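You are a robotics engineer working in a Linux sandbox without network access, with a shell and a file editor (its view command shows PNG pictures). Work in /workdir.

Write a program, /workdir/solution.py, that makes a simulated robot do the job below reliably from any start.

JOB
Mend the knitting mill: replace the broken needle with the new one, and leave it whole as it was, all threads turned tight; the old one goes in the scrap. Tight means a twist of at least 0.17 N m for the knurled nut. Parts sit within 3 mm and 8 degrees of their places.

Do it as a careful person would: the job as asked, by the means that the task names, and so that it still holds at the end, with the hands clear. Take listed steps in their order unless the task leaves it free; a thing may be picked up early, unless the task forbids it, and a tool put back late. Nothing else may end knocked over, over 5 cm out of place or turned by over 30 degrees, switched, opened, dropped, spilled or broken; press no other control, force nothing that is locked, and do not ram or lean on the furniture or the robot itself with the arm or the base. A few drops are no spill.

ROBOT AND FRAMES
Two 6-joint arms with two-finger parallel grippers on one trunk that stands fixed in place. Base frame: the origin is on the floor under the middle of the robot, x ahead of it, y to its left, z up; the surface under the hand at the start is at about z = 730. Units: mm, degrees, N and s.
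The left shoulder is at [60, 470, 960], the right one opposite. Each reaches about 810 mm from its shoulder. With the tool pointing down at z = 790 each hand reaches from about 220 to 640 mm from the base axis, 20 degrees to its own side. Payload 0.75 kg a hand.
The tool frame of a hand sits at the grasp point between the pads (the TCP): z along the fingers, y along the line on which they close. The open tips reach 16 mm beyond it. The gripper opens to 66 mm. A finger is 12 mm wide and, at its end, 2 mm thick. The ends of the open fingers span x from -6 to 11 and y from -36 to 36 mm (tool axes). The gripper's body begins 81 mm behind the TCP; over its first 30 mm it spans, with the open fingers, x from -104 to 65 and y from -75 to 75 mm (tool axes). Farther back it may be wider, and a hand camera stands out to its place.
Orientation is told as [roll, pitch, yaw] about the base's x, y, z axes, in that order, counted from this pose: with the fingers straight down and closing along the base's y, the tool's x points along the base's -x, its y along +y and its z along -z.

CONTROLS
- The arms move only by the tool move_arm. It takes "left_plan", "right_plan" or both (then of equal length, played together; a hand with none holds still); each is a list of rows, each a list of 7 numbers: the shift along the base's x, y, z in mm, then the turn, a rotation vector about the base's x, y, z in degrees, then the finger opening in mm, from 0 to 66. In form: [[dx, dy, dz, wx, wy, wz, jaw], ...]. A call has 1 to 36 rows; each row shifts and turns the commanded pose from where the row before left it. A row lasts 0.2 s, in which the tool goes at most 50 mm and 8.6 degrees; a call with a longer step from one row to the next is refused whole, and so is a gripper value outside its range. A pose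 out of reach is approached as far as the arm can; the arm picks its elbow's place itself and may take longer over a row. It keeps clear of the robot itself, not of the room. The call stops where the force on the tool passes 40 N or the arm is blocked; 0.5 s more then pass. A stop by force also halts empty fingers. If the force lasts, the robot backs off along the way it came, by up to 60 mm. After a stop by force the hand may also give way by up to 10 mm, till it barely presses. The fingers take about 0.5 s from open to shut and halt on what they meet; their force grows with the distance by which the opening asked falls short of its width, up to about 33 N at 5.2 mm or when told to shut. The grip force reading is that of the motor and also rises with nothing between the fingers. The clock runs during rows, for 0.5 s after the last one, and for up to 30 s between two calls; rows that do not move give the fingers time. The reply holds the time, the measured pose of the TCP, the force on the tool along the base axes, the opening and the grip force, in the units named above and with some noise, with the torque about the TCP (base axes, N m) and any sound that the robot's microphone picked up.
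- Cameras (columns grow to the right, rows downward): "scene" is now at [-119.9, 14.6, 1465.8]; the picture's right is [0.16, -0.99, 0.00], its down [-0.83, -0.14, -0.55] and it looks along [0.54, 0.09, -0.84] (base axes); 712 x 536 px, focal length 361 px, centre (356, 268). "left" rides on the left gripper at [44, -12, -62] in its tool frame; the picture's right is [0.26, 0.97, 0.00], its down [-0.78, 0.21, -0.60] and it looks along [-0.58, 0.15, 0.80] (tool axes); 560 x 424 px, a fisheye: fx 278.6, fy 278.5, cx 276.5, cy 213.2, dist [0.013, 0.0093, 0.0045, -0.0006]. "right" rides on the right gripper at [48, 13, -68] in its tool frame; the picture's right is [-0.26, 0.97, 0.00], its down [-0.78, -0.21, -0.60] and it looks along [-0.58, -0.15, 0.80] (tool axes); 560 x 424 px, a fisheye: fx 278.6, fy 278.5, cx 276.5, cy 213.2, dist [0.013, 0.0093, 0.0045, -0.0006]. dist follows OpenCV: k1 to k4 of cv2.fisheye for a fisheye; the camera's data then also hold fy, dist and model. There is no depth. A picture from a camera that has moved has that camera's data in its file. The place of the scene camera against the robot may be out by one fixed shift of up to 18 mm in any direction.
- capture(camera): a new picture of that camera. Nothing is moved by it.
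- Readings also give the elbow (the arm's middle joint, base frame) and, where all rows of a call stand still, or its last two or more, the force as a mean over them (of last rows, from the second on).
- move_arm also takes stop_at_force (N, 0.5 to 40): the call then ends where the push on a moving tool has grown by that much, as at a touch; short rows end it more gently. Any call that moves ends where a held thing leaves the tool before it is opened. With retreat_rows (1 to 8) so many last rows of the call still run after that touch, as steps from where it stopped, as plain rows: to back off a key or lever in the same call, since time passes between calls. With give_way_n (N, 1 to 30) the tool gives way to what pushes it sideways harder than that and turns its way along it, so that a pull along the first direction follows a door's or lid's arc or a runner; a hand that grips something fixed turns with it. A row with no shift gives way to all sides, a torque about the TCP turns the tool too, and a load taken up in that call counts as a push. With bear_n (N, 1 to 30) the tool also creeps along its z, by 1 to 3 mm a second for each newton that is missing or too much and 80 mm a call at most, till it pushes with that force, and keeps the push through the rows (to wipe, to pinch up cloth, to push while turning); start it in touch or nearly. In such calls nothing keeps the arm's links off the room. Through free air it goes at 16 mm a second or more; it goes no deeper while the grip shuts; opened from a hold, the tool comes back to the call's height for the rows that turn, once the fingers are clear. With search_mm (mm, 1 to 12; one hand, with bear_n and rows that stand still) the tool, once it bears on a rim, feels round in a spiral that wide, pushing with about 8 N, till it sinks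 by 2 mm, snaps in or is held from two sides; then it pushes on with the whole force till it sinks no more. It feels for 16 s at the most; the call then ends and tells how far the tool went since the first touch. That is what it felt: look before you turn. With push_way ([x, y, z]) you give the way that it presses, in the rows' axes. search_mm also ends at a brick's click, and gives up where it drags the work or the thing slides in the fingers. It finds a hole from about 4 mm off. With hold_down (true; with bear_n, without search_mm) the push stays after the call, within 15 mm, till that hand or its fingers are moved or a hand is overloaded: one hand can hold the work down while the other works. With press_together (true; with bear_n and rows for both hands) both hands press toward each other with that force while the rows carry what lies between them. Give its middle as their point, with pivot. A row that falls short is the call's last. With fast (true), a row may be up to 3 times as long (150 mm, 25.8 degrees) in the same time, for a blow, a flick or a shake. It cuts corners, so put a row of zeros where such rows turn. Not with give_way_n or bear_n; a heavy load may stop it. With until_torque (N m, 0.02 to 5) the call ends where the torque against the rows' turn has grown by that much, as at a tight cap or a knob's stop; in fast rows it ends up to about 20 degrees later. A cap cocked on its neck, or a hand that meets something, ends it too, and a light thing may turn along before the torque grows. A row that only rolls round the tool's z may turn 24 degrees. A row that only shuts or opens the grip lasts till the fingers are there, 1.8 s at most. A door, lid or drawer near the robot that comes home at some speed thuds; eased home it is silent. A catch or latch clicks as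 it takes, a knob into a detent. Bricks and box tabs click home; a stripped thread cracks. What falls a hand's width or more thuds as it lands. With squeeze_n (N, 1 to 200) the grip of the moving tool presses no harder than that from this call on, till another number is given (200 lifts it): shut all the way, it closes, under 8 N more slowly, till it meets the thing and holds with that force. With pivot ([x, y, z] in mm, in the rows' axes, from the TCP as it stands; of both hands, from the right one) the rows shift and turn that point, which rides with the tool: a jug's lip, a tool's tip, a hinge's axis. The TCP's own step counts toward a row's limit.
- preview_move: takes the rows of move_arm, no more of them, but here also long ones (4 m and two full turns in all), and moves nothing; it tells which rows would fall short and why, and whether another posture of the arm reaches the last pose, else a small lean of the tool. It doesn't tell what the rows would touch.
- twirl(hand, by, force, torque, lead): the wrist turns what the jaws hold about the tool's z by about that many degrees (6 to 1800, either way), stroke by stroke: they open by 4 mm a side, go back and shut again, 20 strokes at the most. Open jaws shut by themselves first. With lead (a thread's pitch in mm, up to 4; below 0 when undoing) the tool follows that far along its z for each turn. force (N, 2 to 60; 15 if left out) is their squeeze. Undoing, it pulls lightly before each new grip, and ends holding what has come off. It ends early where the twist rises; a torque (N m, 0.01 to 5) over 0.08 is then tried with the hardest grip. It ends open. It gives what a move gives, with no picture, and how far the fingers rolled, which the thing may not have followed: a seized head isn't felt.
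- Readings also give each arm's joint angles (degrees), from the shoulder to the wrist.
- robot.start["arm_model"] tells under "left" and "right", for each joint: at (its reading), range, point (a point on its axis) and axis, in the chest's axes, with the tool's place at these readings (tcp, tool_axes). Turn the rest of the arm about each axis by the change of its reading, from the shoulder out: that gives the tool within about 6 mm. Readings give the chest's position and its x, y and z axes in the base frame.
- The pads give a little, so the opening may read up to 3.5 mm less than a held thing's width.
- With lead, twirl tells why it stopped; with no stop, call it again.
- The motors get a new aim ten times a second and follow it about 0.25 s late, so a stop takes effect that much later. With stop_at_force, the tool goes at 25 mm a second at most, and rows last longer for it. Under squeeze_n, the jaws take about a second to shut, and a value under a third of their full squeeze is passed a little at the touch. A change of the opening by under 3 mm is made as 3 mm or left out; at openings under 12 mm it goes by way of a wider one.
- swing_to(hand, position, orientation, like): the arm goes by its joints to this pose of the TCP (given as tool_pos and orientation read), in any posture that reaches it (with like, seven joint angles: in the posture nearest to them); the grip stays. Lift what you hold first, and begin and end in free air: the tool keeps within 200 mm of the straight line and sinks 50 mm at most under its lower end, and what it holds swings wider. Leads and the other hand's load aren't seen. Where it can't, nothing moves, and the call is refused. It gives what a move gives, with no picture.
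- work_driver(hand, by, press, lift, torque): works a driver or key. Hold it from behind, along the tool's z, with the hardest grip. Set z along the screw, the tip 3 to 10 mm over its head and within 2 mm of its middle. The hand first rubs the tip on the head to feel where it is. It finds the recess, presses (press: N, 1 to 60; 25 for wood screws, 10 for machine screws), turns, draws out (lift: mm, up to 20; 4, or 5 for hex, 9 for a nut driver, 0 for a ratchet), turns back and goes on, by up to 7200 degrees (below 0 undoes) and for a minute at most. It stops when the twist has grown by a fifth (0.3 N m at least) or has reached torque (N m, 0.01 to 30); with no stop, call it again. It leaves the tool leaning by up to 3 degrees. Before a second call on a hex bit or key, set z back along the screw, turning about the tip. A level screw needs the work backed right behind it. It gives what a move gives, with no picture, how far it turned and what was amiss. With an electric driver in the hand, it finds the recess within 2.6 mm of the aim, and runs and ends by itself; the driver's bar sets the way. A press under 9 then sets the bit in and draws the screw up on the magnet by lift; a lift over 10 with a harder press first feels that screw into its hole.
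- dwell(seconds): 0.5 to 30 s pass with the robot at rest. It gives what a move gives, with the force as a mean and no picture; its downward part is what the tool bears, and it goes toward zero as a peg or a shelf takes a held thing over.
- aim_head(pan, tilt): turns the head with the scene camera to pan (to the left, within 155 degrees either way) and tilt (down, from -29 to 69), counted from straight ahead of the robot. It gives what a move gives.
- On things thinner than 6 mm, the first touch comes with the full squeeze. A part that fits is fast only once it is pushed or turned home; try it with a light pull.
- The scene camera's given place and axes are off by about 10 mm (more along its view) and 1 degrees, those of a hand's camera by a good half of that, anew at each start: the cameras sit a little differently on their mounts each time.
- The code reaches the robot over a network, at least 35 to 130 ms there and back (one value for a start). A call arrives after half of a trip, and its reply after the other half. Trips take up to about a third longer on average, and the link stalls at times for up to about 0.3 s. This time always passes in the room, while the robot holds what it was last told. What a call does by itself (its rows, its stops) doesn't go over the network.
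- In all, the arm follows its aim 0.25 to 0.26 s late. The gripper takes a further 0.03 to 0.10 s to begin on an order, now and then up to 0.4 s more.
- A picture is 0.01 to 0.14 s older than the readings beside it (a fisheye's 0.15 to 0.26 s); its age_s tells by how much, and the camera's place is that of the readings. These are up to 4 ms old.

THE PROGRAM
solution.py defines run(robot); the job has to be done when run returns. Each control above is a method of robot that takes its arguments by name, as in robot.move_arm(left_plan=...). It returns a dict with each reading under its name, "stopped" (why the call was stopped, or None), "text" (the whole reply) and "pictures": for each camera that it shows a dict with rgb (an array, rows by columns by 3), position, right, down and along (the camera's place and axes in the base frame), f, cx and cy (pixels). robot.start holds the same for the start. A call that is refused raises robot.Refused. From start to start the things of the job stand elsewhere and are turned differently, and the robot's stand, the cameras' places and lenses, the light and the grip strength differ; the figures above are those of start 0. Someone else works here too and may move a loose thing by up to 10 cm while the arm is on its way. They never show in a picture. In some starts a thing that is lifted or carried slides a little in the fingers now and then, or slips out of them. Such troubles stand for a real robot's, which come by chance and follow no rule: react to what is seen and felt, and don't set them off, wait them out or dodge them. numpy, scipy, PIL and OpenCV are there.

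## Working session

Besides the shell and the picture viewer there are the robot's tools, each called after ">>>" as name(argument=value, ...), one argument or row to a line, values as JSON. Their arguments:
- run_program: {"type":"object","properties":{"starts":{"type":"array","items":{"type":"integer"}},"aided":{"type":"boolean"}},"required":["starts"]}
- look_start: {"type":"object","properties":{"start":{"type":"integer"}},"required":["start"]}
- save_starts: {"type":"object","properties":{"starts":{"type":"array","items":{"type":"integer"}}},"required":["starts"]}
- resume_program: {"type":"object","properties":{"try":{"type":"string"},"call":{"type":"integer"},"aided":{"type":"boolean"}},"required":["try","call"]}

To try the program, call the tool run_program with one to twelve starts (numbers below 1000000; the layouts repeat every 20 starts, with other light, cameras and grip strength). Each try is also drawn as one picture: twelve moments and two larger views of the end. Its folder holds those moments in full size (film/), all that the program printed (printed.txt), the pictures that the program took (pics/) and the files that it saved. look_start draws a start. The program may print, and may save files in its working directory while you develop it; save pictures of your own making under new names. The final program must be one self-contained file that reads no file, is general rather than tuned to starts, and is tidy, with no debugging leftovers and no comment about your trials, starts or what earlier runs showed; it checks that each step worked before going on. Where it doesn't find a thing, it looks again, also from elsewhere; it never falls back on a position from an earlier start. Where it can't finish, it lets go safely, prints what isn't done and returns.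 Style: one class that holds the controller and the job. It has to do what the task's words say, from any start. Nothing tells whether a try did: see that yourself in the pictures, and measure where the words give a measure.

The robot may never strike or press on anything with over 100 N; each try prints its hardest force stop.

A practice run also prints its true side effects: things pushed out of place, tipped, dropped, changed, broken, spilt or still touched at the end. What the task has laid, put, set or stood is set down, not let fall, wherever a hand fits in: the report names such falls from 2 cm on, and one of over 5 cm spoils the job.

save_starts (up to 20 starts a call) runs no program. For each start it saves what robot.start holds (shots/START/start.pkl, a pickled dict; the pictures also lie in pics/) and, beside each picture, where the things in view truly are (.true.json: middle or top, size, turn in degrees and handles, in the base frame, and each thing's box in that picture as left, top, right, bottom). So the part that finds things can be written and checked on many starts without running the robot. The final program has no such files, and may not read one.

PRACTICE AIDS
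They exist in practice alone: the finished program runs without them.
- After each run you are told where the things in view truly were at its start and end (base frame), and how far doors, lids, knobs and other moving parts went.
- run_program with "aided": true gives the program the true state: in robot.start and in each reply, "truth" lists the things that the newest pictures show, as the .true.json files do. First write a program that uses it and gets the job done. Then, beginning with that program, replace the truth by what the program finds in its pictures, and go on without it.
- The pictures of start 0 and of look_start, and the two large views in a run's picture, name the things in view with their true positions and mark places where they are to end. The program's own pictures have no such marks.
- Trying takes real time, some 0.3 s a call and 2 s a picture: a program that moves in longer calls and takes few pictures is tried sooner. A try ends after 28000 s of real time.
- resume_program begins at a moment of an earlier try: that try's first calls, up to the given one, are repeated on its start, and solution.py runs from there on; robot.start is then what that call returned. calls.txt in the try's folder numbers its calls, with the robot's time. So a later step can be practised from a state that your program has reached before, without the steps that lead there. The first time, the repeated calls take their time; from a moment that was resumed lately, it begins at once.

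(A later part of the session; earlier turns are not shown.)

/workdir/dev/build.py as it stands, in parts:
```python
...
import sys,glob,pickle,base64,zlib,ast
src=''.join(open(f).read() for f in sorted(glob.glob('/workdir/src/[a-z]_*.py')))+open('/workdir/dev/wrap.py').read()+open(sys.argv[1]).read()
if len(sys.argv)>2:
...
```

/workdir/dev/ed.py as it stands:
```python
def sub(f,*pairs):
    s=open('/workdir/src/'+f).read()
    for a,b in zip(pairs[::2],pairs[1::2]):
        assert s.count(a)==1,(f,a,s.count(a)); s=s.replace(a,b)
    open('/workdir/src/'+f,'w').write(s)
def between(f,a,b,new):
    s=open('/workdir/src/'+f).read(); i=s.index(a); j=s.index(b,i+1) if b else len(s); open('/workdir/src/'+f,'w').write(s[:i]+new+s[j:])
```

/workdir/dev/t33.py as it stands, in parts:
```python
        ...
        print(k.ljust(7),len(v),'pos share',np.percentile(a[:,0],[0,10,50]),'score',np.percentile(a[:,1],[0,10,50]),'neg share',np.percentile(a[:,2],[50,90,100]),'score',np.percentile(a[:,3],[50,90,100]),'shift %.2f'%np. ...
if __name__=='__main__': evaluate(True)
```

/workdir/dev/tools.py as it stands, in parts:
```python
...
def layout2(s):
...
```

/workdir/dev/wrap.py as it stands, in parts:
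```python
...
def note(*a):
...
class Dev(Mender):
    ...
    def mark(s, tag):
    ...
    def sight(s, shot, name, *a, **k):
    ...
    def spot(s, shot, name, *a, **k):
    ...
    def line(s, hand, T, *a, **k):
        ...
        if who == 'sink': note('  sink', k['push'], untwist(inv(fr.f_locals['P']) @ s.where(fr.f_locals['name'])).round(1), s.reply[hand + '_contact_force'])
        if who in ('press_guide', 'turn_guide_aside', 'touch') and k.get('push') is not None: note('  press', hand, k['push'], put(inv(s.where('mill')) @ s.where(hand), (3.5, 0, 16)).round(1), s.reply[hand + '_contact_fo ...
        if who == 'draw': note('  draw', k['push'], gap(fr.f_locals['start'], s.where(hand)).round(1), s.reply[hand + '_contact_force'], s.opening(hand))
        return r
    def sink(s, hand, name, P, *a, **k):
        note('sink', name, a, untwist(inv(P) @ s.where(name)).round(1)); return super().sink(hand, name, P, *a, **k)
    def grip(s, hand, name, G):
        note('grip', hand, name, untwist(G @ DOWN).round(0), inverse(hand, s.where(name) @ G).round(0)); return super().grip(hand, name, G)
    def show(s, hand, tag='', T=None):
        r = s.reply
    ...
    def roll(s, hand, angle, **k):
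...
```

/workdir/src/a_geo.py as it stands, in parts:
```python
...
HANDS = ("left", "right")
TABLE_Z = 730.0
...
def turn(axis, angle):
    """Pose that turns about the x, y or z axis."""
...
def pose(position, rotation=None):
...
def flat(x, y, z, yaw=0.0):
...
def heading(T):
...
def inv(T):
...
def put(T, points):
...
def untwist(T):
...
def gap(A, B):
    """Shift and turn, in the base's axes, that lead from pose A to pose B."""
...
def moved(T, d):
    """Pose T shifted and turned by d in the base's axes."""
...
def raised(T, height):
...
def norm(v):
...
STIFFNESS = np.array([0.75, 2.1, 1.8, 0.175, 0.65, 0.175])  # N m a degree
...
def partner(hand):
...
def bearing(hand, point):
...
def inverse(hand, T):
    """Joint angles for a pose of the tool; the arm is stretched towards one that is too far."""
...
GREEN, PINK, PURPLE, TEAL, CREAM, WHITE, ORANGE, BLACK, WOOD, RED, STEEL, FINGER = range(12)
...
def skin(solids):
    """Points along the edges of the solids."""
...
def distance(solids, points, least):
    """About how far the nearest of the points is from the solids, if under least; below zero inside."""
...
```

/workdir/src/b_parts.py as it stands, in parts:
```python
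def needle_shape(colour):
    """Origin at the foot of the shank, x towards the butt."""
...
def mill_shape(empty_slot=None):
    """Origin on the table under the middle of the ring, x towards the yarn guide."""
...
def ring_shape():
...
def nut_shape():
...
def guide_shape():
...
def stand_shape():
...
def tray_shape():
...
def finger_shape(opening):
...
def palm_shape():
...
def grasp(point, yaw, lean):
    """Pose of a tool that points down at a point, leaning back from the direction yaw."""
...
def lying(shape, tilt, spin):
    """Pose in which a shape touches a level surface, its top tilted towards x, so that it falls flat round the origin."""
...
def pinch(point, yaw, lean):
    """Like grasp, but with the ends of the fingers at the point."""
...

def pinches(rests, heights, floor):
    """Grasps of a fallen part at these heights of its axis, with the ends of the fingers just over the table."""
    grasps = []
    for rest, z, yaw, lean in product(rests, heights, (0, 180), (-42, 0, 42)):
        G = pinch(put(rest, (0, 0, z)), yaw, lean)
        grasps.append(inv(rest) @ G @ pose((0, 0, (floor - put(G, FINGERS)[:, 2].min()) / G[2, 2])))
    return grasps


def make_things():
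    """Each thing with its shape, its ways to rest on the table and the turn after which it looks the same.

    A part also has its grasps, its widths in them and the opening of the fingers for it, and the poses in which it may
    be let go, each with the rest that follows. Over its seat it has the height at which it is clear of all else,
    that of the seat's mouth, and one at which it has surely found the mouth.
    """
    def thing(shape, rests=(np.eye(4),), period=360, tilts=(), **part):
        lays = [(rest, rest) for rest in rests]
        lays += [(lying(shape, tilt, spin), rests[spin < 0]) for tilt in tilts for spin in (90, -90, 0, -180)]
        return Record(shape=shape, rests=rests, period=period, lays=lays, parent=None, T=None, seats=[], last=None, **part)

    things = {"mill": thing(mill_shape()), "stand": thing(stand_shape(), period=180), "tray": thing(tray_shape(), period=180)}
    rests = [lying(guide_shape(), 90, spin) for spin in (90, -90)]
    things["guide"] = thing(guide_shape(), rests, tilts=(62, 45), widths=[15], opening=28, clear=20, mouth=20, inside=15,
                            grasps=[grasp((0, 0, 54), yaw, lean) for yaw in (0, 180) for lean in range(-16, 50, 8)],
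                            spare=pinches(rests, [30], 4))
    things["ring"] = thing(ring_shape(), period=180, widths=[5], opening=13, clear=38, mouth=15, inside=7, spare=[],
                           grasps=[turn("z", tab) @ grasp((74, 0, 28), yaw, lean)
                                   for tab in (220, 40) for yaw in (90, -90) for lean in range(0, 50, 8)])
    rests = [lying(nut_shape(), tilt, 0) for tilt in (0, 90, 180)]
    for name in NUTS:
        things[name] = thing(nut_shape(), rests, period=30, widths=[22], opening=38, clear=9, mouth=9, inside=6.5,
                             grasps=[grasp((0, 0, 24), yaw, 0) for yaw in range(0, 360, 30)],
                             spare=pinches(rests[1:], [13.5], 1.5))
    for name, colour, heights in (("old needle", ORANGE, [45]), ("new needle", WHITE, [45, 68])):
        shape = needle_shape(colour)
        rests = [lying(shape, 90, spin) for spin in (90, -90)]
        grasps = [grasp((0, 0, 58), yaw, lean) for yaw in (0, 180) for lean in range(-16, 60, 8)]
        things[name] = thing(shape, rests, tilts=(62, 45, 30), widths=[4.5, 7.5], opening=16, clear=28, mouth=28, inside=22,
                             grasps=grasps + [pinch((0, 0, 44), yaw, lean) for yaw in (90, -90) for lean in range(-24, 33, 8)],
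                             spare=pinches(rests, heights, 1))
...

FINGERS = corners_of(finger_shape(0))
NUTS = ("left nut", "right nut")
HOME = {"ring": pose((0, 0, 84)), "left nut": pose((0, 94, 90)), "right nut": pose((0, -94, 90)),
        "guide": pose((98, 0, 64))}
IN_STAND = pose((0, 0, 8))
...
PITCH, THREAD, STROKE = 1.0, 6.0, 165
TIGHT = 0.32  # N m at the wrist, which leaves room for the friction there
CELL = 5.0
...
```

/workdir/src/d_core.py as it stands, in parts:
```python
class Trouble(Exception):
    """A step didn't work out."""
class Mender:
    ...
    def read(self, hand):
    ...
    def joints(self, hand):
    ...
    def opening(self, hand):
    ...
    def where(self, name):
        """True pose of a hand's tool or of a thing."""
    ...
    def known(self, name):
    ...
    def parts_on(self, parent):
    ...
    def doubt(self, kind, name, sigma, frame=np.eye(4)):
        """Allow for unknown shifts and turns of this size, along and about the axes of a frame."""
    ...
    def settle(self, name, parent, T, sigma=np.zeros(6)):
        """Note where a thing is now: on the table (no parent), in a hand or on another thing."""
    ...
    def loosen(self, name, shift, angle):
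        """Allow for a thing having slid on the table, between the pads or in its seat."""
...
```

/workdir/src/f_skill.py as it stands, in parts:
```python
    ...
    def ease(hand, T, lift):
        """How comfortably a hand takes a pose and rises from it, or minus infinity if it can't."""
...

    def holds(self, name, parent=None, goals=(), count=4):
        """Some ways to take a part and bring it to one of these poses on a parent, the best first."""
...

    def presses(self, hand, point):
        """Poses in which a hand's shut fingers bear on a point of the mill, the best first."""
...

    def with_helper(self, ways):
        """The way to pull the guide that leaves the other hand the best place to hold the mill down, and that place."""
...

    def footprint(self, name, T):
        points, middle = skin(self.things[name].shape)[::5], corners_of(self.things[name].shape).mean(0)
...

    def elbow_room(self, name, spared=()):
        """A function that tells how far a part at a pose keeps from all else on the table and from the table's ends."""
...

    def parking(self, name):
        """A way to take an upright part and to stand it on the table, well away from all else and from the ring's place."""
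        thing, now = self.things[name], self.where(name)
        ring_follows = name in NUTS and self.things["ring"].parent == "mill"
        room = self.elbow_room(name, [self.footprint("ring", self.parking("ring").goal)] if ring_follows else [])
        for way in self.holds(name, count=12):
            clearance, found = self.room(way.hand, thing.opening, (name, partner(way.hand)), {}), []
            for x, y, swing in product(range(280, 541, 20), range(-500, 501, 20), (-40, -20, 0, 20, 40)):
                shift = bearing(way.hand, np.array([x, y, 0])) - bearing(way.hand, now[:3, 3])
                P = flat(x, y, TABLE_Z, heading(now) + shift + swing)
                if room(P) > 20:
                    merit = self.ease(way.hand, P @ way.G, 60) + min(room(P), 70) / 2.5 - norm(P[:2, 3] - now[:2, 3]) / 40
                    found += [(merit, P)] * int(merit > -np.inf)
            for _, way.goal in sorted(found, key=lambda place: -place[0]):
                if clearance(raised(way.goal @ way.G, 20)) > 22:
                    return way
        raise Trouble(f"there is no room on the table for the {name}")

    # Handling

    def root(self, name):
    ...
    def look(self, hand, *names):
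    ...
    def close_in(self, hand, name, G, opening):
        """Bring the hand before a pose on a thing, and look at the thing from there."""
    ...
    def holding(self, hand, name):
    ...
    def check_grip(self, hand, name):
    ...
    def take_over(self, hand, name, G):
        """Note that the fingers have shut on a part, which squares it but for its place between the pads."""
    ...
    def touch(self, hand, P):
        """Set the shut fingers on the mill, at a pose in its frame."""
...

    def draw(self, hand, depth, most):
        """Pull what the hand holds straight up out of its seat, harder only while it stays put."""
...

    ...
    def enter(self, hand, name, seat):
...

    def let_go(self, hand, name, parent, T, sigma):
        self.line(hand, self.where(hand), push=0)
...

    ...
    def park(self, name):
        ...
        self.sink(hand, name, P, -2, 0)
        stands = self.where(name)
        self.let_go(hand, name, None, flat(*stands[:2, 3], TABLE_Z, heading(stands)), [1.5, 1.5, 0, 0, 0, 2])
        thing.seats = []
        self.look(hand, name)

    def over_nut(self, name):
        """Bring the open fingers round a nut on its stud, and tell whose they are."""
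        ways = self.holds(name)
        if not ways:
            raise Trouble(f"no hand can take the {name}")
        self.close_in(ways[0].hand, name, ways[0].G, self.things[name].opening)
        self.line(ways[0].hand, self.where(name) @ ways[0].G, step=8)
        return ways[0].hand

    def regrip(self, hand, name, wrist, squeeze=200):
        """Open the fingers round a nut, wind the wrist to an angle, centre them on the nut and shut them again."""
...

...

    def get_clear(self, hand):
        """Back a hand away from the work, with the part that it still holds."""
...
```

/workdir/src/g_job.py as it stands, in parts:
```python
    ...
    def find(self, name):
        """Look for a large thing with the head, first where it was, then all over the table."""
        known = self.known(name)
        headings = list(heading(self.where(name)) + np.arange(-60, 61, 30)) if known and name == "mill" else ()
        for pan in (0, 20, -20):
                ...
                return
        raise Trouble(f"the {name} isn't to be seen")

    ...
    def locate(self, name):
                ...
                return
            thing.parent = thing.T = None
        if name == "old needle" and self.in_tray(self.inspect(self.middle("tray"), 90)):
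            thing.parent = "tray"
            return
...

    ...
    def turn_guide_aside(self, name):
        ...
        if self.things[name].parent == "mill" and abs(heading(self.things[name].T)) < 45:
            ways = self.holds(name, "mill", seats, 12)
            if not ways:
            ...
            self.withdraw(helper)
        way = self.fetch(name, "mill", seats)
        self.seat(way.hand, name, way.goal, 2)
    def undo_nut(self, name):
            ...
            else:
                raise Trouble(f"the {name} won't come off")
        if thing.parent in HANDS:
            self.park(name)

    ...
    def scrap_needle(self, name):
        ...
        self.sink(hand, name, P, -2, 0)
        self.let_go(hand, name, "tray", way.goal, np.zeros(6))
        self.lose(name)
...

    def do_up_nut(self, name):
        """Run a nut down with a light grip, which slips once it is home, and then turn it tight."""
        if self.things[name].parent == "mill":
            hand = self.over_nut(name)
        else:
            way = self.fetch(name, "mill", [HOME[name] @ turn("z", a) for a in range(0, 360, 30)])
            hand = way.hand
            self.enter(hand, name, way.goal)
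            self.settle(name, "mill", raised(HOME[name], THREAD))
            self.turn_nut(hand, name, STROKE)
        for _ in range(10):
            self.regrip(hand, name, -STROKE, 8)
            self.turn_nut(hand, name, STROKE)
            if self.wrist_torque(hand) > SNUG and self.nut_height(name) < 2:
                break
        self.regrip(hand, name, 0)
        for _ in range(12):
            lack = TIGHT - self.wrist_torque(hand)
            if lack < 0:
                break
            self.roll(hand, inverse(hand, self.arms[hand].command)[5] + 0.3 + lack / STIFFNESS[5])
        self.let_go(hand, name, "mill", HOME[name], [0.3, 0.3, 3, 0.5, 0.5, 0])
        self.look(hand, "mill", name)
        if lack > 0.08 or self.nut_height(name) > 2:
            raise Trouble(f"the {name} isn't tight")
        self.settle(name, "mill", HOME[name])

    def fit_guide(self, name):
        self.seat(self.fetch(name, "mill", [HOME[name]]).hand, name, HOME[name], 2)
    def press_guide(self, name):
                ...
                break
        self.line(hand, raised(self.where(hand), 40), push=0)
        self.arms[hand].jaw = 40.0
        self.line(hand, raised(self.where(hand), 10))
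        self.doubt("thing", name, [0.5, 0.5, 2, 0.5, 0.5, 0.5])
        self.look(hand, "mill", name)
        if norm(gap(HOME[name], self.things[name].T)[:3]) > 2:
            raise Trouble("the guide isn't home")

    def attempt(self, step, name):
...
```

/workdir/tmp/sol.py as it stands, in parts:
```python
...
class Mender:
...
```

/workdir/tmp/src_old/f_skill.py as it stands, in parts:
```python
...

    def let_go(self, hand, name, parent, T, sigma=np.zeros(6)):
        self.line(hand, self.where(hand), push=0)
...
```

```bash
cd /workdir && python - <<'E'
import sys; sys.path.insert(0,'dev')
from ed import *
between('g_job.py','''        known = self.known(name)
''','''        raise Trouble(f"the {name} isn't to be seen")''','''        headings = list(heading(self.where(name)) + np.arange(-60, 61, 30)) if self.known(name) and name == "mill" else ()
        for pan in (0, 20, -20):
            if self.known(name) and self.sight(self.overview(pan), name) or self.spot(self.overview(pan), name, headings):
                return
''')
sub('g_job.py','''                return
            thing.T = None
        raise''','''                return
        raise''')

between('b_parts.py','def pinches(','FINGERS = ','''def pinches(rests, heights, floor):
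    """Grasps of a fallen part at these heights of its axis, with the ends of the fingers just over the table."""
    grasps = []
    for rest, z, yaw, lean in product(rests, heights, (0, 180), (-35, 0, 35)):
        G = pinch(put(rest, (0, 0, z)), yaw, lean)
        grasps.append(inv(rest) @ G @ pose((0, 0, (floor - put(G, FINGERS)[:, 2].min()) / G[2, 2])))
    return grasps


def side_grasps(heights, leans):
    """Grasps that leave the top of a part to the other hand."""
    return [pinch((0, 0, z), yaw, lean) @ pose((0, 0, 6)) for z, yaw, lean in product(heights, (0, 180), leans)]


def make_things():
    """Each thing with its shape, its ways to rest on the table and the turn after which it looks the same.

    A part also has its grasps for fitting it, spare ones, its widths in them and the opening of the fingers for it,
    and the poses in which it may be let go, each with the rest that follows. Over its seat it has the height at which
    it is clear of all else, that of the seat's mouth, and one at which it has surely found the mouth.
    """
    def thing(shape, rests=(np.eye(4),), period=360, tilts=(), **part):
        lays = [(rest, rest) for rest in rests]
        lays += [(lying(shape, tilt, spin), rests[spin < 0]) for tilt in tilts for spin in (90, -90, 0, -180)]
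        return Record(shape=shape, rests=rests, period=period, lays=lays, parent=None, T=None, seats=[], last=None, **part)

    things = {"mill": thing(mill_shape()), "stand": thing(stand_shape(), period=180), "tray": thing(tray_shape(), period=180)}
    rests = [lying(guide_shape(), 90, spin) for spin in (90, -90)]
    things["guide"] = thing(guide_shape(), rests, tilts=(62, 45), widths=[12, 15], opening=28, clear=20, mouth=20, inside=15,
                            grasps=[grasp((0, 0, 54), yaw, lean) for yaw in (0, 180) for lean in range(-16, 50, 8)],
                            spare=pinches(rests, [10, 40], 4) + side_grasps([10], (-90, 90, 135, 180)))
    things["ring"] = thing(ring_shape(), period=180, widths=[5], opening=13, clear=38, mouth=15, inside=7, spare=[],
                           grasps=[turn("z", tab) @ grasp((74, 0, 28), yaw, lean)
                                   for tab in (220, 40) for yaw in (90, -90) for lean in range(0, 50, 8)])
    rests = [lying(nut_shape(), tilt, 0) for tilt in (0, 90, 180)]
    for name in NUTS:
        things[name] = thing(nut_shape(), rests, period=30, widths=[14.5, 22], opening=38, clear=9, mouth=9, inside=6.5,
                             grasps=[grasp((0, 0, 24), yaw, 0) for yaw in range(0, 360, 30)],
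                             spare=pinches(rests[1:2], [4], 4) + [pinch((0, 0, 7), yaw, 180) for yaw in range(0, 360, 30)])
    for name, colour in (("old needle", ORANGE), ("new needle", WHITE)):
        shape = needle_shape(colour)
        rests = [lying(shape, 90, spin) for spin in (90, -90)]
        grasps = [grasp((0, 0, 58), yaw, lean) for yaw in (0, 180) for lean in range(-16, 60, 8)]
        things[name] = thing(shape, rests, tilts=(62, 45, 30), widths=[4.5, 7.5], opening=16, clear=28, mouth=28, inside=22,
                             grasps=grasps + [pinch((0, 0, 44), yaw, lean) for yaw in (90, -90) for lean in range(-24, 33, 8)],
                             spare=pinches(rests, [14, 44], 1) + side_grasps([12, 30], (-50, 58, 90, 135, 180)))
    return things


''')

between('f_skill.py','    def holds(','    def presses(','''    def holds(self, name, parent=None, goals=(), count=4, taker=None):
        """Some ways to take a part and bring it to one of these poses on a parent, the best first.

        A taker is a hand that gets the part from the other one.
        """
        thing, ways, found = self.things[name], [], []
        start, base = self.where(name), self.where(parent) if parent else np.eye(4)
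        grasps = [(G, 0) for G in thing.grasps] + [(G, 50) for G in thing.spare if parent != "mill"]
        for hand in [taker] if taker else [thing.parent] if thing.parent in HANDS else HANDS:
            clearance, held = self.room(hand, thing.opening, (name, partner(hand)), {}), thing.parent == hand and not taker
            for G, flaw in [(inv(thing.T), 0)] if held else grasps:
                first = [] if held or taker else [start @ G]
                merit = min((self.ease(hand, T, thing.clear + 25) for T in first), default=99)
                for goal in (goals or [None]) if merit > -np.inf else ():
                    last = [] if goal is None else [base @ goal @ G]
                    flatness = 0 if goal is None else 40 * (1 - abs(goal[2, 2]))
                    least = min([merit] + [self.ease(hand, T, thing.clear + 25) for T in last])
                    ways.append((least + flatness - flaw, hand, G, goal, first + last, clearance))
        for merit, hand, G, goal, tools, clearance in sorted(ways, key=lambda way: -way[0]):
            if merit == -np.inf or sum(way.merit >= merit + 20 for way in found) >= count:
                break
            space = min((clearance(T @ pose((0, 0, -back))) for T in tools for back in (0, 15)), default=5)
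            if space > 0.5:
                found.append(Record(merit=merit + 4 * min(space, 5), hand=hand, G=G, goal=goal))
        return sorted(found, key=lambda way: -way.merit)

    def meeting(self, name, giver, taker):
        """A pose of a part in the air at which it can pass from one grasp to another, or None."""
        body = finger_shape(self.things[name].opening) + palm_shape()
        between, points = inv(giver.G) @ taker.G, skin(body)
        for T in (between, between @ pose((0, 0, -25)), pose((0, 0, 25)) @ between):
            if min(distance(body, put(D, points), 4) for D in (T, inv(T))) < 4:
                return None
        places = [pose((x, y, 1000), R) for x, y, R in zip(self.rng.uniform(340, 440, 1500), self.rng.uniform(-100, 100, 1500),
                                                           Rotation.random(1500, self.rng).as_matrix())]
        merits = [min(self.ease(way.hand, P @ way.G, 0) + self.ease(way.hand, P @ way.G @ pose((0, 0, -50)), 0)
                      for way in (giver, taker)) if max((P @ giver.G)[2, 2], (P @ taker.G)[2, 2]) < 0.3 else -np.inf
                  for P in places]
        return places[np.argmax(merits)] if max(merits) > 0 else None

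    def relay(self, name, parent, goals):
        """Ways in which the hands hold a part in turn, till one of them can bring it to its goal."""
        starts = self.holds(name, count=40)
        chains = [[way] for hand in HANDS for way in self.holds(name, parent, goals, 12, hand)]
        chains.sort(key=lambda chain: -chain[0].merit)
        chains += [[Record(hand=partner(way.hand), G=G), way] for way, in chains[:6] for G in self.things[name].spare]
        for chain, start in product(chains, starts):
            if start.hand != chain[0].hand:
                for giver, taker in zip([start] + chain, chain):
                    taker.meeting = self.meeting(name, giver, taker)
                    if taker.meeting is None:
                        break
                else:
                    return [start] + chain
        raise Trouble(f"no hand can carry the {name}")

''')

between('f_skill.py','    def with_helper(','    def footprint(','''    def with_helper(self, name, ways, spins):
        """The way to work on a part that leaves the other hand the best place to hold the mill down, and that place."""
        body, found = finger_shape(self.things[name].opening) + palm_shape(), []
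        points = {hand: [(abs(angle), T) for angle in (-30, -45, -60, 65, -75, 78, -105, 105, -118, 120)
                         for T in self.presses(partner(hand), put(turn("z", angle), (69, 0, 90)))]
                  for hand in {way.hand for way in ways}}
        for way in ways:
            tools = [self.where(name) @ way.G @ turn("z", spin) for spin in spins]
            swept = [(body, T) for tool in tools for T in (tool, raised(tool, 40), tool @ pose((0, 0, -45)))]
            clearance = self.room(partner(way.hand), 0, [*self.things, way.hand], other=swept)
            angle, T = next(((angle, T) for angle, T in points[way.hand] if clearance(T) > 16), (None, None))
            if angle:
                found.append((way.merit - angle / 3, way, inv(self.where("mill")) @ T))
        if not found:
            raise Trouble(f"the hands can't hold the mill and the {name}")
        return max(found, key=lambda choice: choice[0])[1:]

''')

between('f_skill.py','    def parking(','    # Handling','''    def parking(self, name):
        """A way to take a part and to set it on the table, well away from all else and from the ring's place."""
        thing, now = self.things[name], self.where(name)
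        ring_follows = name in NUTS and self.things["ring"].parent == "mill"
        room = self.elbow_room(name, [self.footprint("ring", self.parking("ring").goal)] if ring_follows else [])
        for (lay, rest), way in product(thing.lays, self.holds(name, count=12)):
            clearance, found = self.room(way.hand, thing.opening, (name, partner(way.hand)), {}), []
            for x, y, swing in product(range(280, 541, 20), range(-500, 501, 20), (-40, -20, 0, 20, 40)):
                shift = bearing(way.hand, np.array([x, y, 0])) - bearing(way.hand, now[:3, 3])
                P = flat(x, y, TABLE_Z, heading(now @ inv(lay)) + shift + swing)
                if room(P @ rest) > 20:
                    merit = min(room(P @ rest), 70) / 2.5 - norm(P[:2, 3] - now[:2, 3]) / 40
                    found.append((merit + self.ease(way.hand, P @ lay @ way.G, 60), P))
            for merit, P in sorted(found, key=lambda place: -place[0]):
                if merit > -np.inf and clearance(raised(P @ lay @ way.G, 20)) > 20:
                    way.goal, way.rest = P @ lay, P @ rest
                    return way
        raise Trouble(f"there is no room on the table for the {name}")

''')

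between('f_skill.py','    def draw(','    def sink(','''    def hold_mill(self, hand, P):
        self.touch(hand, P)
        self.line(hand, raised(self.where(hand), -2), push=HOLD)

    def lift_off(self, hand):
        """Take the fingers off what they press on, and away."""
        self.line(hand, raised(self.where(hand), 30), push=0)
        self.arms[hand].jaw = 30.0
        self.withdraw(hand)

    def draw(self, hand, name, P, height, most):
        """Pull a part straight up to a height over the pose P, harder only while it stays put."""
        start, helper, pull, now = self.where(hand), self.where(partner(hand)), 0.0, gap(P, self.where(name))[2]
        while now < height:
            step = np.clip(height + 2 - now, 6, 12 if now > 3.5 else 6)
            self.line(hand, raised(P, now + step) @ inv(self.things[name].T), push=-pull)
            before, now = now, gap(P, self.where(name))[2]
            pull = 0.0 if now - before > 3 else pull + 2.0
            if pull > most or gap(helper, self.where(partner(hand)))[2] > 2.5:
                self.line(hand, start, push=0)
                return False
        return True

    def rise(self, hand, name, seat):
        """Lead the ring up along the needles, well centred, since it would catch under their hooks."""
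        thing = self.things[name]
        for height in range(thing.mouth + 4, thing.clear, 11):
            self.look(hand, "mill", name)
            self.reach(hand, self.where("mill") @ raised(seat, height) @ inv(thing.T), 0.9, thing.T)
        self.line(hand, raised(self.where(hand), 20))

    def lift(self, hand, name, G, most=8):
        """Take the gripped part off the place where it is."""
        thing = self.things[name]
        parent, T = thing.parent, thing.T
        self.take_over(hand, name, G)
        if not self.draw(hand, name, self.where(name), thing.mouth if parent else 8, most):
            self.settle(name, parent, T)
            return False
        thing.seats = [(parent, T)] if parent else []
        if parent == "mill":
            self.rise(hand, name, T)
        else:
            self.line(hand, raised(self.where(hand), 20))
        self.check_grip(hand, name)
        return True

    def pick_up(self, name, way):
        if self.things[name].parent not in HANDS:
            self.grip(way.hand, name, way.G)
            if not self.lift(way.hand, name, way.G):
                raise Trouble(f"the {name} won't come")

    def hand_over(self, name, way):
        giver, thing = partner(way.hand), self.things[name]
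        self.withdraw(way.hand)
        self.travel(giver, way.meeting @ inv(thing.T))
        self.look(giver, name)
        self.grip(way.hand, name, way.G)
        self.take_over(way.hand, name, way.G)
        self.jaws(giver, thing.opening)
        self.line(giver, self.where(giver) @ pose((0, 0, -50)), step=10)
        self.withdraw(giver)
        self.check_grip(way.hand, name)

    def fetch(self, name, parent=None, goals=()):
        """Get a part into a hand that can bring it to one of these poses on a parent."""
        ways = self.holds(name, parent, goals)[:1] or self.relay(name, parent, goals)
        self.pick_up(name, ways[0])
        for way in ways[1:]:
            self.hand_over(name, way)
        return ways[-1]

''')
sub('f_skill.py','''        stands = self.where(name)
        self.let_go(hand, name, None, flat(*stands[:2, 3], TABLE_Z, heading(stands)), [1.5, 1.5, 0, 0, 0, 2])
        thing.seats = []
''','''        off = gap(P, self.where(name))
        self.let_go(hand, name, None, moved(way.rest, off * [1, 1, 0, 0, 0, 1]))
        self.loosen(name, 1.5, 2)
        thing.seats = []
''','def let_go(self, hand, name, parent, T, sigma):','def let_go(self, hand, name, parent, T, sigma=np.zeros(6)):')
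between('f_skill.py','    def over_nut(','    def regrip(','''    def over_nut(self, name):
        """Hold the mill down and bring the other hand's open fingers round a nut on its stud; tell which hand that is."""
        way, P = self.with_helper(name, self.holds(name, count=1)[:1], range(0, 360, 30))
        self.hold_mill(partner(way.hand), P)
        self.close_in(way.hand, name, way.G, self.things[name].opening)
        self.line(way.hand, self.where(name) @ way.G, step=8)
        return way.hand

''')
between('f_skill.py','    def get_clear(',None,'''    def tighten(self, hand):
        """Turn the gripped nut on in small steps, as long as the twist rises; True once it is tight."""
        self.jaws(hand, 0)
        for step in range(10):
            torque = self.wrist_torque(hand)
            if torque > TIGHT or torque < 0.15 and step > 1 or self.joints(hand)[5] > STROKE:
                break
            self.roll(hand, inverse(hand, self.arms[hand].command)[5] + 0.3 + (TIGHT - torque) / STIFFNESS[5])
        return self.wrist_torque(hand) > TIGHT

    def get_clear(self, hand):
        """Back a hand away from the work, with the part that it still holds."""
        for name in self.parts_on(hand):
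            if not self.holding(hand, name):
                self.lose(name)
        if self.room(hand, self.opening(hand))(self.where(hand)) < 25:
            if not self.parts_on(hand):
                self.jaws(hand, min(self.opening(hand) + 10, 66))
                self.line(hand, raised(self.where(hand), 5) @ pose((0, 0, -45)), step=10, push=0)
            for name in self.parts_on(hand):
                seats = [self.where(parent) @ T for parent, T in self.things[name].seats[-1:] if self.known(parent)]
                P = next((P for P in seats if norm(gap(P, self.where(name))[:2]) < 6), self.where(name))
                if not self.draw(hand, name, P, gap(P, self.where(name))[2] + 35, 6):
                    self.let_go(hand, name, "mill", inv(self.where("mill")) @ self.where(name), [2, 2, 2, 2, 2, 2])
        self.withdraw(hand)

''')
sub('b_parts.py','TIGHT = 0.32','HOLD = 11.0  # N, with which a hand holds the mill down\nTIGHT = 0.32')

between('g_job.py','            ways = self.holds(name, "mill", seats, 12)','        way = self.fetch(name, "mill", seats)','''            way, P = self.with_helper(name, self.holds(name, "mill", seats, 12), [0])
            helper, lever = partner(way.hand), (78 + put(P, (0, 0, 16))[0]) / 176
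            self.hold_mill(helper, P)
            self.grip(way.hand, name, way.G)
            for push in (HOLD, 20, 29):
                if push > HOLD:
                    self.line(helper, raised(self.where(helper), -2), push=push)
                if self.lift(way.hand, name, way.G, 5 + push * lever):
                    break
            else:
                raise Trouble("the guide won't come")
            self.lift_off(helper)
''')
sub('g_job.py','''                raise Trouble(f"the {name} won't come off")
''','''                raise Trouble(f"the {name} won't come off")
            self.lift_off(partner(hand))
''','self.let_go(hand, name, "tray", way.goal, np.zeros(6))','self.let_go(hand, name, "tray", way.goal)')
between('g_job.py','    def do_up_nut(','    def fit_guide(','''    def do_up_nut(self, name):
        """Start a nut on its stud, run it down with a light grip, which slips once it is home, and turn it tight."""
        if self.things[name].parent != "mill":
            way = self.fetch(name, "mill", [HOME[name] @ turn("z", a) for a in range(0, 360, 30)])
            self.enter(way.hand, name, way.goal)
            self.settle(name, "mill", raised(HOME[name], THREAD))
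            self.turn_nut(way.hand, name, STROKE)
            self.let_go(way.hand, name, "mill", self.things[name].T)
        hand = self.over_nut(name)
        for _ in range(11):
            self.regrip(hand, name, -STROKE, 8)
            self.turn_nut(hand, name, STROKE - 20)
            if self.nut_height(name) < 1.5 and self.tighten(hand):
                break
        else:
            raise Trouble(f"the {name} won't get tight")
        self.let_go(hand, name, "mill", HOME[name], [0.3, 0.3, 3, 0.5, 0.5, 0])
        self.lift_off(partner(hand))
        self.loosen("mill", 1, 0.5)
        self.look(hand, "mill", name)
        if self.nut_height(name) > 2.5:
            raise Trouble(f"the {name} isn't down")
        self.settle(name, "mill", HOME[name])

''')
sub('g_job.py','''        self.line(hand, raised(self.where(hand), 40), push=0)
        self.arms[hand].jaw = 40.0
        self.line(hand, raised(self.where(hand), 10))
        self.doubt("thing", name, [0.5, 0.5, 2, 0.5, 0.5, 0.5])
        self.look(hand, "mill", name)
        if norm(gap(HOME[name], self.things[name].T)[:3]) > 2:
            raise Trouble("the guide isn't home")
''','''        self.lift_off(hand)
        self.doubt("thing", name, [0.5, 0.5, 2, 0.5, 0.5, 0.5])
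        shot = self.inspect(self.middle(name), 70)
        if not (self.sight(shot, "mill") and self.sight(shot, name)) or norm(gap(HOME[name], self.things[name].T)[:3]) > 2:
            raise Trouble("the guide isn't home")
''')
E
sed -i "s/if who == 'draw': note('  draw', k\['push'\], gap(fr.f_locals\['start'\], s.where(hand)).round(1)/if who == 'draw': note('  draw', k['push'], gap(fr.f_locals['P'], s.where(fr.f_locals['name'])).round(1)/; s/('press_guide', 'turn_guide_aside', 'touch')/('press_guide', 'turn_guide_aside', 'touch', 'hold_mill')/" dev/wrap.py
python - <<'E'
s=open('/workdir/dev/wrap.py').read()
s=s.replace("    def show(s,","""    def reach(s, hand, T, tol, point=np.eye(4), **k):
        import sys; who = sys._getframe(1).f_code.co_name; n = s.robot.n; a = gap(T @ point, s.where(hand) @ point).round(1); r = super().reach(hand, T, tol, point, **k)
        if who == 'rise' or not r: note('  reach', who, r, s.robot.n - n, a[:3], gap(T @ point, s.where(hand) @ point).round(1))
        return r
    def hand_over(s, name, way):
        note('hand_over', name, way.hand, untwist(way.meeting).round(0)); s.mark('hand_over'); return super().hand_over(name, way)
    def show(s,""")
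open('/workdir/dev/wrap.py','w').write(s)
E
time python dev/mock.py 0 13 17 19
```

```text
The mill is mended.
layout 0 calls 405 cpu 15

The mill is mended.
layout 13 calls 405 cpu 14

undo_nut: the hands can't hold the mill and the left nut
undo_nut: the hands can't hold the mill and the left nut
undo_nut: the hands can't hold the mill and the left nut
undo_nut: the hands can't hold the mill and the left nut
undo_nut: the hands can't hold the mill and the left nut
Not done: undo nut (left nut)
Not done: undo nut (right nut)
Not done: take ring off (ring)
Not done: scrap needle (old needle)
Not done: fit needle (new needle)
Not done: fit ring (ring)
Not done: do up nut (left nut)
Not done: do up nut (right nut)
Not done: fit guide (guide)
Not done: press guide (guide)
layout 17 calls 66 cpu 3
 47   30 TROUBLE Trouble("the hands can't hold the mill and the left nut") ['undo_nut', 'over_nut', 'with_helper']
 53   31 TROUBLE Trouble("the hands can't hold the mill and the left nut") ['undo_nut', 'over_nut', 'with_helper']
 57   31 TROUBLE Trouble("the hands can't hold the mill and the left nut") ['undo_nut', 'over_nut', 'with_helper']
 61   32 TROUBLE Trouble("the hands can't hold the mill and the left nut") ['undo_nut', 'over_nut', 'with_helper']
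 65   32 TROUBLE Trouble("the hands can't hold the mill and the left nut") ['undo_nut', 'over_nut', 'with_helper']
undo_nut: the hands can't hold the mill and the right nut
undo_nut: the hands can't hold the mill and the right nut
undo_nut: the hands can't hold the mill and the right nut
undo_nut: the hands can't hold the mill and the right nut
undo_nut: the hands can't hold the mill and the right nut
Not done: undo nut (right nut)
Not done: take ring off (ring)
Not done: scrap needle (old needle)
Not done: fit needle (new needle)
Not done: fit ring (ring)
Not done: do up nut (left nut)
Not done: do up nut (right nut)
Not done: fit guide (guide)
Not done: press guide (guide)
layout 19 calls 123 cpu 17
106   38 TROUBLE Trouble("the hands can't hold the mill and the right nut") ['undo_nut', 'over_nut', 'with_helper']
110   41 TROUBLE Trouble("the hands can't hold the mill and the right nut") ['undo_nut', 'over_nut', 'with_helper']
114   44 TROUBLE Trouble("the hands can't hold the mill and the right nut") ['undo_nut', 'over_nut', 'with_helper']
118   46 TROUBLE Trouble("the hands can't hold the mill and the right nut") ['undo_nut', 'over_nut', 'with_helper']
122   49 TROUBLE Trouble("the hands can't hold the mill and the right nut") ['undo_nut', 'over_nut', 'with_helper']
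real	0m49.383s
user	0m49.307s
sys	0m0.093s
```

```bash
cd /workdir && cat > dev/t36.py <<'E'
from tools import *
for L in range(20):
    m=layout2(L); m.settle('guide','mill',HOME['guide']@turn('z',90)); s='%2d %s'%(L,untwist(m.where('mill'))[[0,1,5]].round(0))
    for name in NUTS:
        way=m.holds(name,count=1)[0]; body=finger_shape(38)+palm_shape()
        tools=[m.where(name)@way.G@turn('z',a) for a in range(0,360,30)]
        cl=m.room(partner(way.hand),0,[*m.things,way.hand],other=[(body,T) for t in tools for T in (t,raised(t,40))])
        s+=' | '+way.hand[0]
        sg=-1 if name=='left nut' else 1
        for a in (0,30,45,60,75,90,105,120,135,150,165,180):
            P=m.presses(partner(way.hand),put(turn('z',sg*a),(69,0,90)))
            s+=' %3d'%max(cl(T) for T in P) if P else '   .'
        P=m.presses(partner(way.hand),(0,sg*103,90)); s+=' lug %3d'%max(cl(T) for T in P) if P else ' lug   .'
    print(s)
E
time python dev/t36.py
```

```text
 0 [315.  19.  -5.] | l  -4  60  60  60  39   .  13  35   .   .  12   7 lug   . | r   .   .   .  53  11   .  36  40  29  29  15   6 lug   .
 1 [339.  53. -18.] | l   .  60  60  60  32   .  29  34   .   . -10   8 lug   . | r   .   .   .  18  -6  22  60  60  54  43  35  30 lug   .
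 2 [285. -89.  51.] | r -33 -16 -10   .   .   .   .   .   .   .   . -32 lug   . | r  -7   .   .  13  29   .  14  13  12  12   3  -6 lug   .
 3 [296. -41.  38.] | l   .   .  21  26   2   .  56   .   .   .  -4  16 lug   . | r -13   .   .  13  31   .  17  28  14  12   8   0 lug   .
 4 [ 320. -155.   22.] | r -33   .   .   .   .   .   .   .   .   . -20 -19 lug   . | r  -7   .   .  60  60   .  26  29  29  12  12   4 lug   .
 5 [307. -34.  -7.] | l  -4  60  60  60  39   .  13  22   .   .  -7   8 lug   . | r   .   .   .  60  12   .  38  40  29  29  27   5 lug   .
 6 [377. -39.   9.] | l   .  17  60  42   6  21  39  60   .   .   9   8 lug   . | r  -3   .   .  60  40   .  44  57  60  56  47   9 lug   .
 7 [368. -78.   5.] | l   .  19  60  43   7  23  34  60   .   .   9   9 lug   . | r  -3   .   .  60  41   .  40  58  59  56  46   9 lug   .
 8 [327.   9.  27.] | l   .   1  28  28  -4   .  60  57   .   .  -2  18 lug   . | r   .   .   .  59  35   .  19  18  29  12  12   5 lug   .
 9 [387.  -7.  15.] | l   .  14  38  40   1  16  60  60   .   .  19  23 lug   . | r  -2   .   .  60  37   .  46  53  46  51  16  19 lug   .
10 [387.   7. -10.] | l  -4  60  60  60  41   .  42  58   .   .  10  18 lug   . | r   .   .   .  42   6  41  41  60  60  60  60  46 lug   .
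11 [300. -32.  23.] | l   .   2  30  19  -5  14  57  29   .   .  -2   1 lug   . | r   .   .   .  48  36   .  19  18  29  12  12   5 lug   .
12 [314.  43.   1.] | l  35  60  60  60  36   .  31  41   .   .   8   5 lug   . | r  -7   .   .  60  13   .  39  32  29  29  13   4 lug   .
13 [309.  84.  -3.] | l  -3  60  60  60  39   .  31  36   .   .  -7   8 lug   . | r   .   .   .  50  10   .  34  35  29  29  15   7 lug   .
14 [300.  32.  23.] | l   .  15  33  40   3  18  60  34   .   .  -1   0 lug   . | r   .   .   .  42  38   .  15  19  26  12  12   6 lug   .
15 [325. -50. -23.] | l   .  60  60  60  32   .  13  20   .   . -13   8 lug   . | r   .   .   .  39   2  22  60  60  57  44  34  28 lug   .
16 [312. -37.   7.] | l   .  32  60  49  10   .  34  37   .   .   3   0 lug   . | r  -2   .   .  60  36   .  13  32  29  29  12   8 lug   .
17 [ 320. -269.    6.] | r   .   .   .   .   .   .   .   .   .   .   .   . lug   . | r   .   .   .  46   .   .   9  40  31  14   .   . lug   .
18 [290. -34.  37.] | l   .   .  20  25   0   .  56   .   .   .  -4  12 lug   . | r -13   .   .  13  29   .  17  24  13  12   8   0 lug   .
19 [389.  90. -28.] | l   .  60  60  60  60   .  38  27   .   .  -9  23 lug   . | l   .   .   .   .   .   .   .   .   . -30 -19 -19 lug   .
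real	1m29.545s
user	1m29.357s
sys	0m0.074s
```

```bash
cd /workdir && cut -c1-190 runs/027_start0/notes.txt | tail -40; tail -32 runs/027_start0/solution.py | cut -c1-200
```

```text
365  290 pic 14 left mill True 0.68 0.46 [ 0.2 -0.2 -0.1 -0.1 -0.  -0. ]
366  291     true knurled nut [323.0, 112.0, 835.0] 123.0 0 [825.0, 846.0]
367  293 shut left [ -0.7  94.4 110.7   0.6  -0.2 115. ] F [1.7, 0.0, 5.8] o 20.7 10.0 e [-0.01 -0.35  0.18 -0.12 -0.18  0.03]
367  293 == mark shut 1 t 708.8
368  311 stroke True [0.28, 0.11, -0.07] 165 left [ -0.6  94.6 109.7   0.6  -0.4 146. ] F [5.1, -6.3, 3.8] o 20.7 9.5 e [-0.03 -0.41  0.06 -0.16  0.06  0.3 ]
371  318 pic 15 left mill True 0.64 0.45 [-0.3  0.   0.1 -0.1 -0.   0.3]
374  321     true knurled nut [323.0, 112.0, 834.0] 156.0 0 [824.0, 845.0]
375  322 shut left [ -0.8  96.3 111.    0.7  -0.1 114.4] F [1.6, 0.2, 3.8] o 21.8 7.8 e [-0.17 -0.16 -0.15  0.06 -0.2  -0.05]
375  322 == mark shut 2 t 725.5
376  340 stroke True [0.28, 0.16, -0.03] 165 left [ -2.2  96.  109.5   1.   -0.5 145.5] F [0.6, -2.3, 8.5] o 21.8 6.7 e [ 0.01 -0.38 -0.13  0.04 -0.3   0.06]
379  345 pic 16 left mill True 0.63 0.43 [ 0.3  0.5  0.1 -0.1 -0.   0.8]
381  347     true knurled nut [321.0, 113.0, 833.0] -172.0 0 [823.0, 844.0]
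382  349 shut left [ -1.6  96.6 109.6   0.3  -0.3 113.6] F [1.0, -0.6, 6.5] o 22.2 3.5 e [ 0.06 -0.11 -0.59 -0.23  0.43  0.22]
382  349 == mark shut 3 t 741.2
383  368 stroke True [-0.14, -0.02, 0.14] 165 left [ -2.4  97.1 108.8   1.   -0.7 144.8] F [-4.6, 5.7, 3.2] o 21.8 8.6 e [ 0.04 -0.39 -0.28 -0.06 -0.2   0.32]
386  373 pic 17 left mill True 0.63 0.45 [-0.1  1.  -0.  -0.  -0.   0.5]
388  375     true knurled nut [320.0, 114.0, 832.0] -142.0 0 [822.0, 843.0]
389  376 shut left [ -0.4  94.8 107.8   0.3  -0.2 112.9] F [-0.8, 2.2, 3.4] o 20.7 9.7 e [ 0.1  -0.47  0.08 -0.11  0.04  0.1 ]
389  376 == mark shut 4 t 756.5
390  390 stroke True [0.26, 0.16, -0.02] 165 left [ -0.8  95.  106.7   0.4  -0.2 144.3] F [3.0, -4.2, 0.9] o 20.4 9.6 e [ 0.11 -0.53 -0.07 -0.05  0.23  0.27]
393  399 pic 18 left mill True 0.61 0.42 [-0.2  0.9 -0.1 -0.  -0.   0.2]
394  400     true knurled nut [320.0, 115.0, 831.0] -111.0 0 [821.0, 842.0]
395  401 shut left [ -0.6  95.1 110.2   0.8  -0.2 113.1] F [-1.0, 2.3, 5.6] o 22.2 5.4 e [ 0.1  -0.19 -0.11  0.01 -0.13  0.03]
395  401 == mark shut 5 t 770.3
396  418 stroke True [-0.2, -0.05, 0.09] 165 left [ -0.6  94.9 109.    1.   -0.3 144.2] F [-4.6, 4.8, 3.2] o 21.8 5.2 e [ 0.05 -0.39 -0.03  0.18 -0.07  0.06]
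399  424 pic 19 left mill True 0.62 0.42 [ 0.1 -0.   0.  -0.  -0.   0.2]
400  425     true knurled nut [320.0, 115.0, 831.0] -80.0 0 [820.0, 841.0]
401  426 shut left [ -1.9  96.4 106.2   0.3  -0.1 112.5] F [5.0, -5.3, 12.6] o 22.9 9.0 e [ 0.04 -0.24 -0.51  0.    0.37  0.03]
401  426 == mark shut 6 t 783.4
402  433   ! move_arm ['t: 784.8', 'stopped in row 3 (left hand): the torque grew by the amount asked; the commanded pose is now the measured one']
402  433 stroke False [-0.07, 0.03, -0.26] -118 left [ -0.   96.6 106.4   0.    0.1  66.6] F [3.5, -4.1, 4.2] o 20.7 7.4 e [0. 0. 0. 0. 0. 0.]
405  440 pic 20 left mill True 0.61 0.49 [-0.4  1.8 -0.1  0.   0.   0.9]
408  442     true knitting mill [320.0, 22.0, 779.0] -91.0 0 [730.0, 829.0]
408  442     true knurled nut [318.0, 116.0, 830.0] -127.0 0 [820.0, 841.0]
409  449 == mark tighten t 793.9
410  455 torque 0.32 [0.21, 0.25, 0.28] -58.9
413  463 pic 21 left mill True 0.7 0.65 [ 0.6 -0.1 -0.2  0.  -0.   0.1]
413  463     true knitting mill [321.0, 21.0, 779.0] -91.0 0 [730.0, 829.0]
413  463     true knurled nut [319.0, 115.0, 830.0] -128.0 0 [820.0, 841.0]
413  463 == mark left nut done t 798.4
        s.moves.append(dict(n=s.robot.n, hand=hand, q0=q0, want=path[-1] - s.arms[hand].offset, q=s.joints(hand), cmd=inverse(hand, s.arms[hand].command), sag=sag, way=s.arms[hand].way.copy(), rows=le
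        return r
    def line(s, hand, T, *a, **k):
        import sys; fr = sys._getframe(1); r = super().line(hand, T, *a, **k); who = fr.f_code.co_name
        if who == 'sink': note('  sink', k['push'], untwist(inv(fr.f_locals['P']) @ s.where(fr.f_locals['name'])).round(1), s.reply[hand + '_contact_force'])
        if who == 'draw': note('  draw', k['push'], gap(fr.f_locals['start'], s.where(hand)).round(1), s.reply[hand + '_contact_force'], s.opening(hand))
        return r
    def sink(s, hand, name, P, *a, **k):
        note('sink', name, a, untwist(inv(P) @ s.where(name)).round(1)); return super().sink(hand, name, P, *a, **k)
    def grip(s, hand, name, G):
        note('grip', hand, name, untwist(G @ DOWN).round(0), inverse(hand, s.where(name) @ G).round(0)); return super().grip(hand, name, G)
    def show(s, hand, tag='', T=None):
        r = s.reply
        note(tag, hand, untwist(inv(s.where('mill')) @ s.where(hand) @ DOWN).round(1) if T is None else gap(T, s.where(hand)).round(1), 'F', r[hand + '_contact_force'], 'o', r[hand + '_opening'], r[ha
    def true(s, *names):
        for t in s.robot.truth or []:
            if any(n in t['name'] for n in names): note('    true', t['name'], t['centre'], t['yaw'], t['tilt'], t['foot_top_z'])
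    def save(s):
        _pk.dump(dict(shots=s.shots, marks=s.marks, moves=s.moves, calls=s.robot.calls, end=s.state()), open('log.pkl', 'wb'))
        open('notes.txt', 'w').write('\n'.join(_LOG) + '\n')
def run(robot):
    m = Dev(robot)
    try: script(m)
    except Exception: note(_tb.format_exc()); print(_tb.format_exc()[-500:])
    finally: m.save()

def script(m):
    m.things['old needle'].parent='tray'; m.loosen('stand',8,5)
    for f,n in ((m.fit_needle,'new needle'),(m.fit_ring,'ring'),(m.do_up_nut,'left nut')):
        f(n); m.mark(n+' done')

_RESUME[:]=[263,'eJztfQk4VWvUv5miDAmlJDLPRKbOe6QQkpAkZTymTHGIokwZukfCSdFgKGmUJhV1XhpVGpWkWSVFSKWU9D+G1a17775dfbf7ff2fs57ntt2z197vtPY7rOG3YrnWbbJlZ+ujGLoijYfq6xfkE0bv+5sr0C8ggE7jpkaFUMLoNEF7v8CQAIqNeyA
```

```bash
cd /workdir && cat > dev/t37.py <<'E'
from tools import *
def desc(m,name,w):
    t=m.things[name]
    for lab,l in (('std',t.grasps),('spare',t.spare)):
        for i,G in enumerate(l):
            if G is w.G: break
        else: continue
        break
    return '%s %s%d z%.0f lean%.0f'%(w.hand[0],lab,i,put(w.G,(3.5,0,10))[2],np.degrees(np.arccos(-w.G[2,2])))+(' @'+str(inverse(w.hand,w.meeting@w.G).round(0).astype(int)) if hasattr(w,'meeting') else '')
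def plan(m,name,parent,goals):
    t=time.time()
    try: ways=m.holds(name,parent,goals)[:1] or m.relay(name,parent,goals); s=' -> '.join(desc(m,name,w) for w in ways)+' merit %.0f'%ways[-1].merit
    except Trouble as e: s='NONE'
    return s+' %.0fs'%(time.time()-t)
def strip(m):
    for n in ('ring',*NUTS): m.things[n].T=None; m.things[n].parent=None
    m.settle('guide','mill',HOME['guide']@turn('z',90))
if __name__=='__main__':
  for L in eval(sys.argv[1]):
    m=layout2(L); strip(m); th=m.things['old needle']
    print(L,'old',plan(m,'old needle','tray',[flat(0,0,3,e+y)@T for T,_ in th.lays for e in (0,180) for y in range(-60,61,20)]))
    m.things['old needle'].T=None
    for yaw in (0,180):
        m.things['new needle'].T=IN_STAND@turn('z',yaw); print(L,'new',plan(m,'new needle','mill',[m.slot]))
E
time python dev/t37.py "[13,17,19,4,2]"
```

```text
13 old l std15 z47 lean24 merit 79 2s
13 new NONE 1s
13 new r std33 z50 lean16 merit 50 0s
17 old NONE 3s
17 new r std15 z47 lean24 merit 55 0s
17 new r std32 z50 lean8 merit 58 0s
19 old l std15 z47 lean24 merit 78 1s
19 new NONE 1s
19 new NONE 1s
4 old l std26 z49 lean24 merit 55 2s
4 new r std15 z47 lean24 merit 62 0s
4 new r std32 z50 lean8 merit 67 0s
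2 old l std25 z50 lean16 merit 72 2s
2 new r std24 z50 lean8 merit 64 0s
2 new r std32 z50 lean8 merit 67 0s
real	0m15.679s
user	0m15.735s
sys	0m0.084s
```

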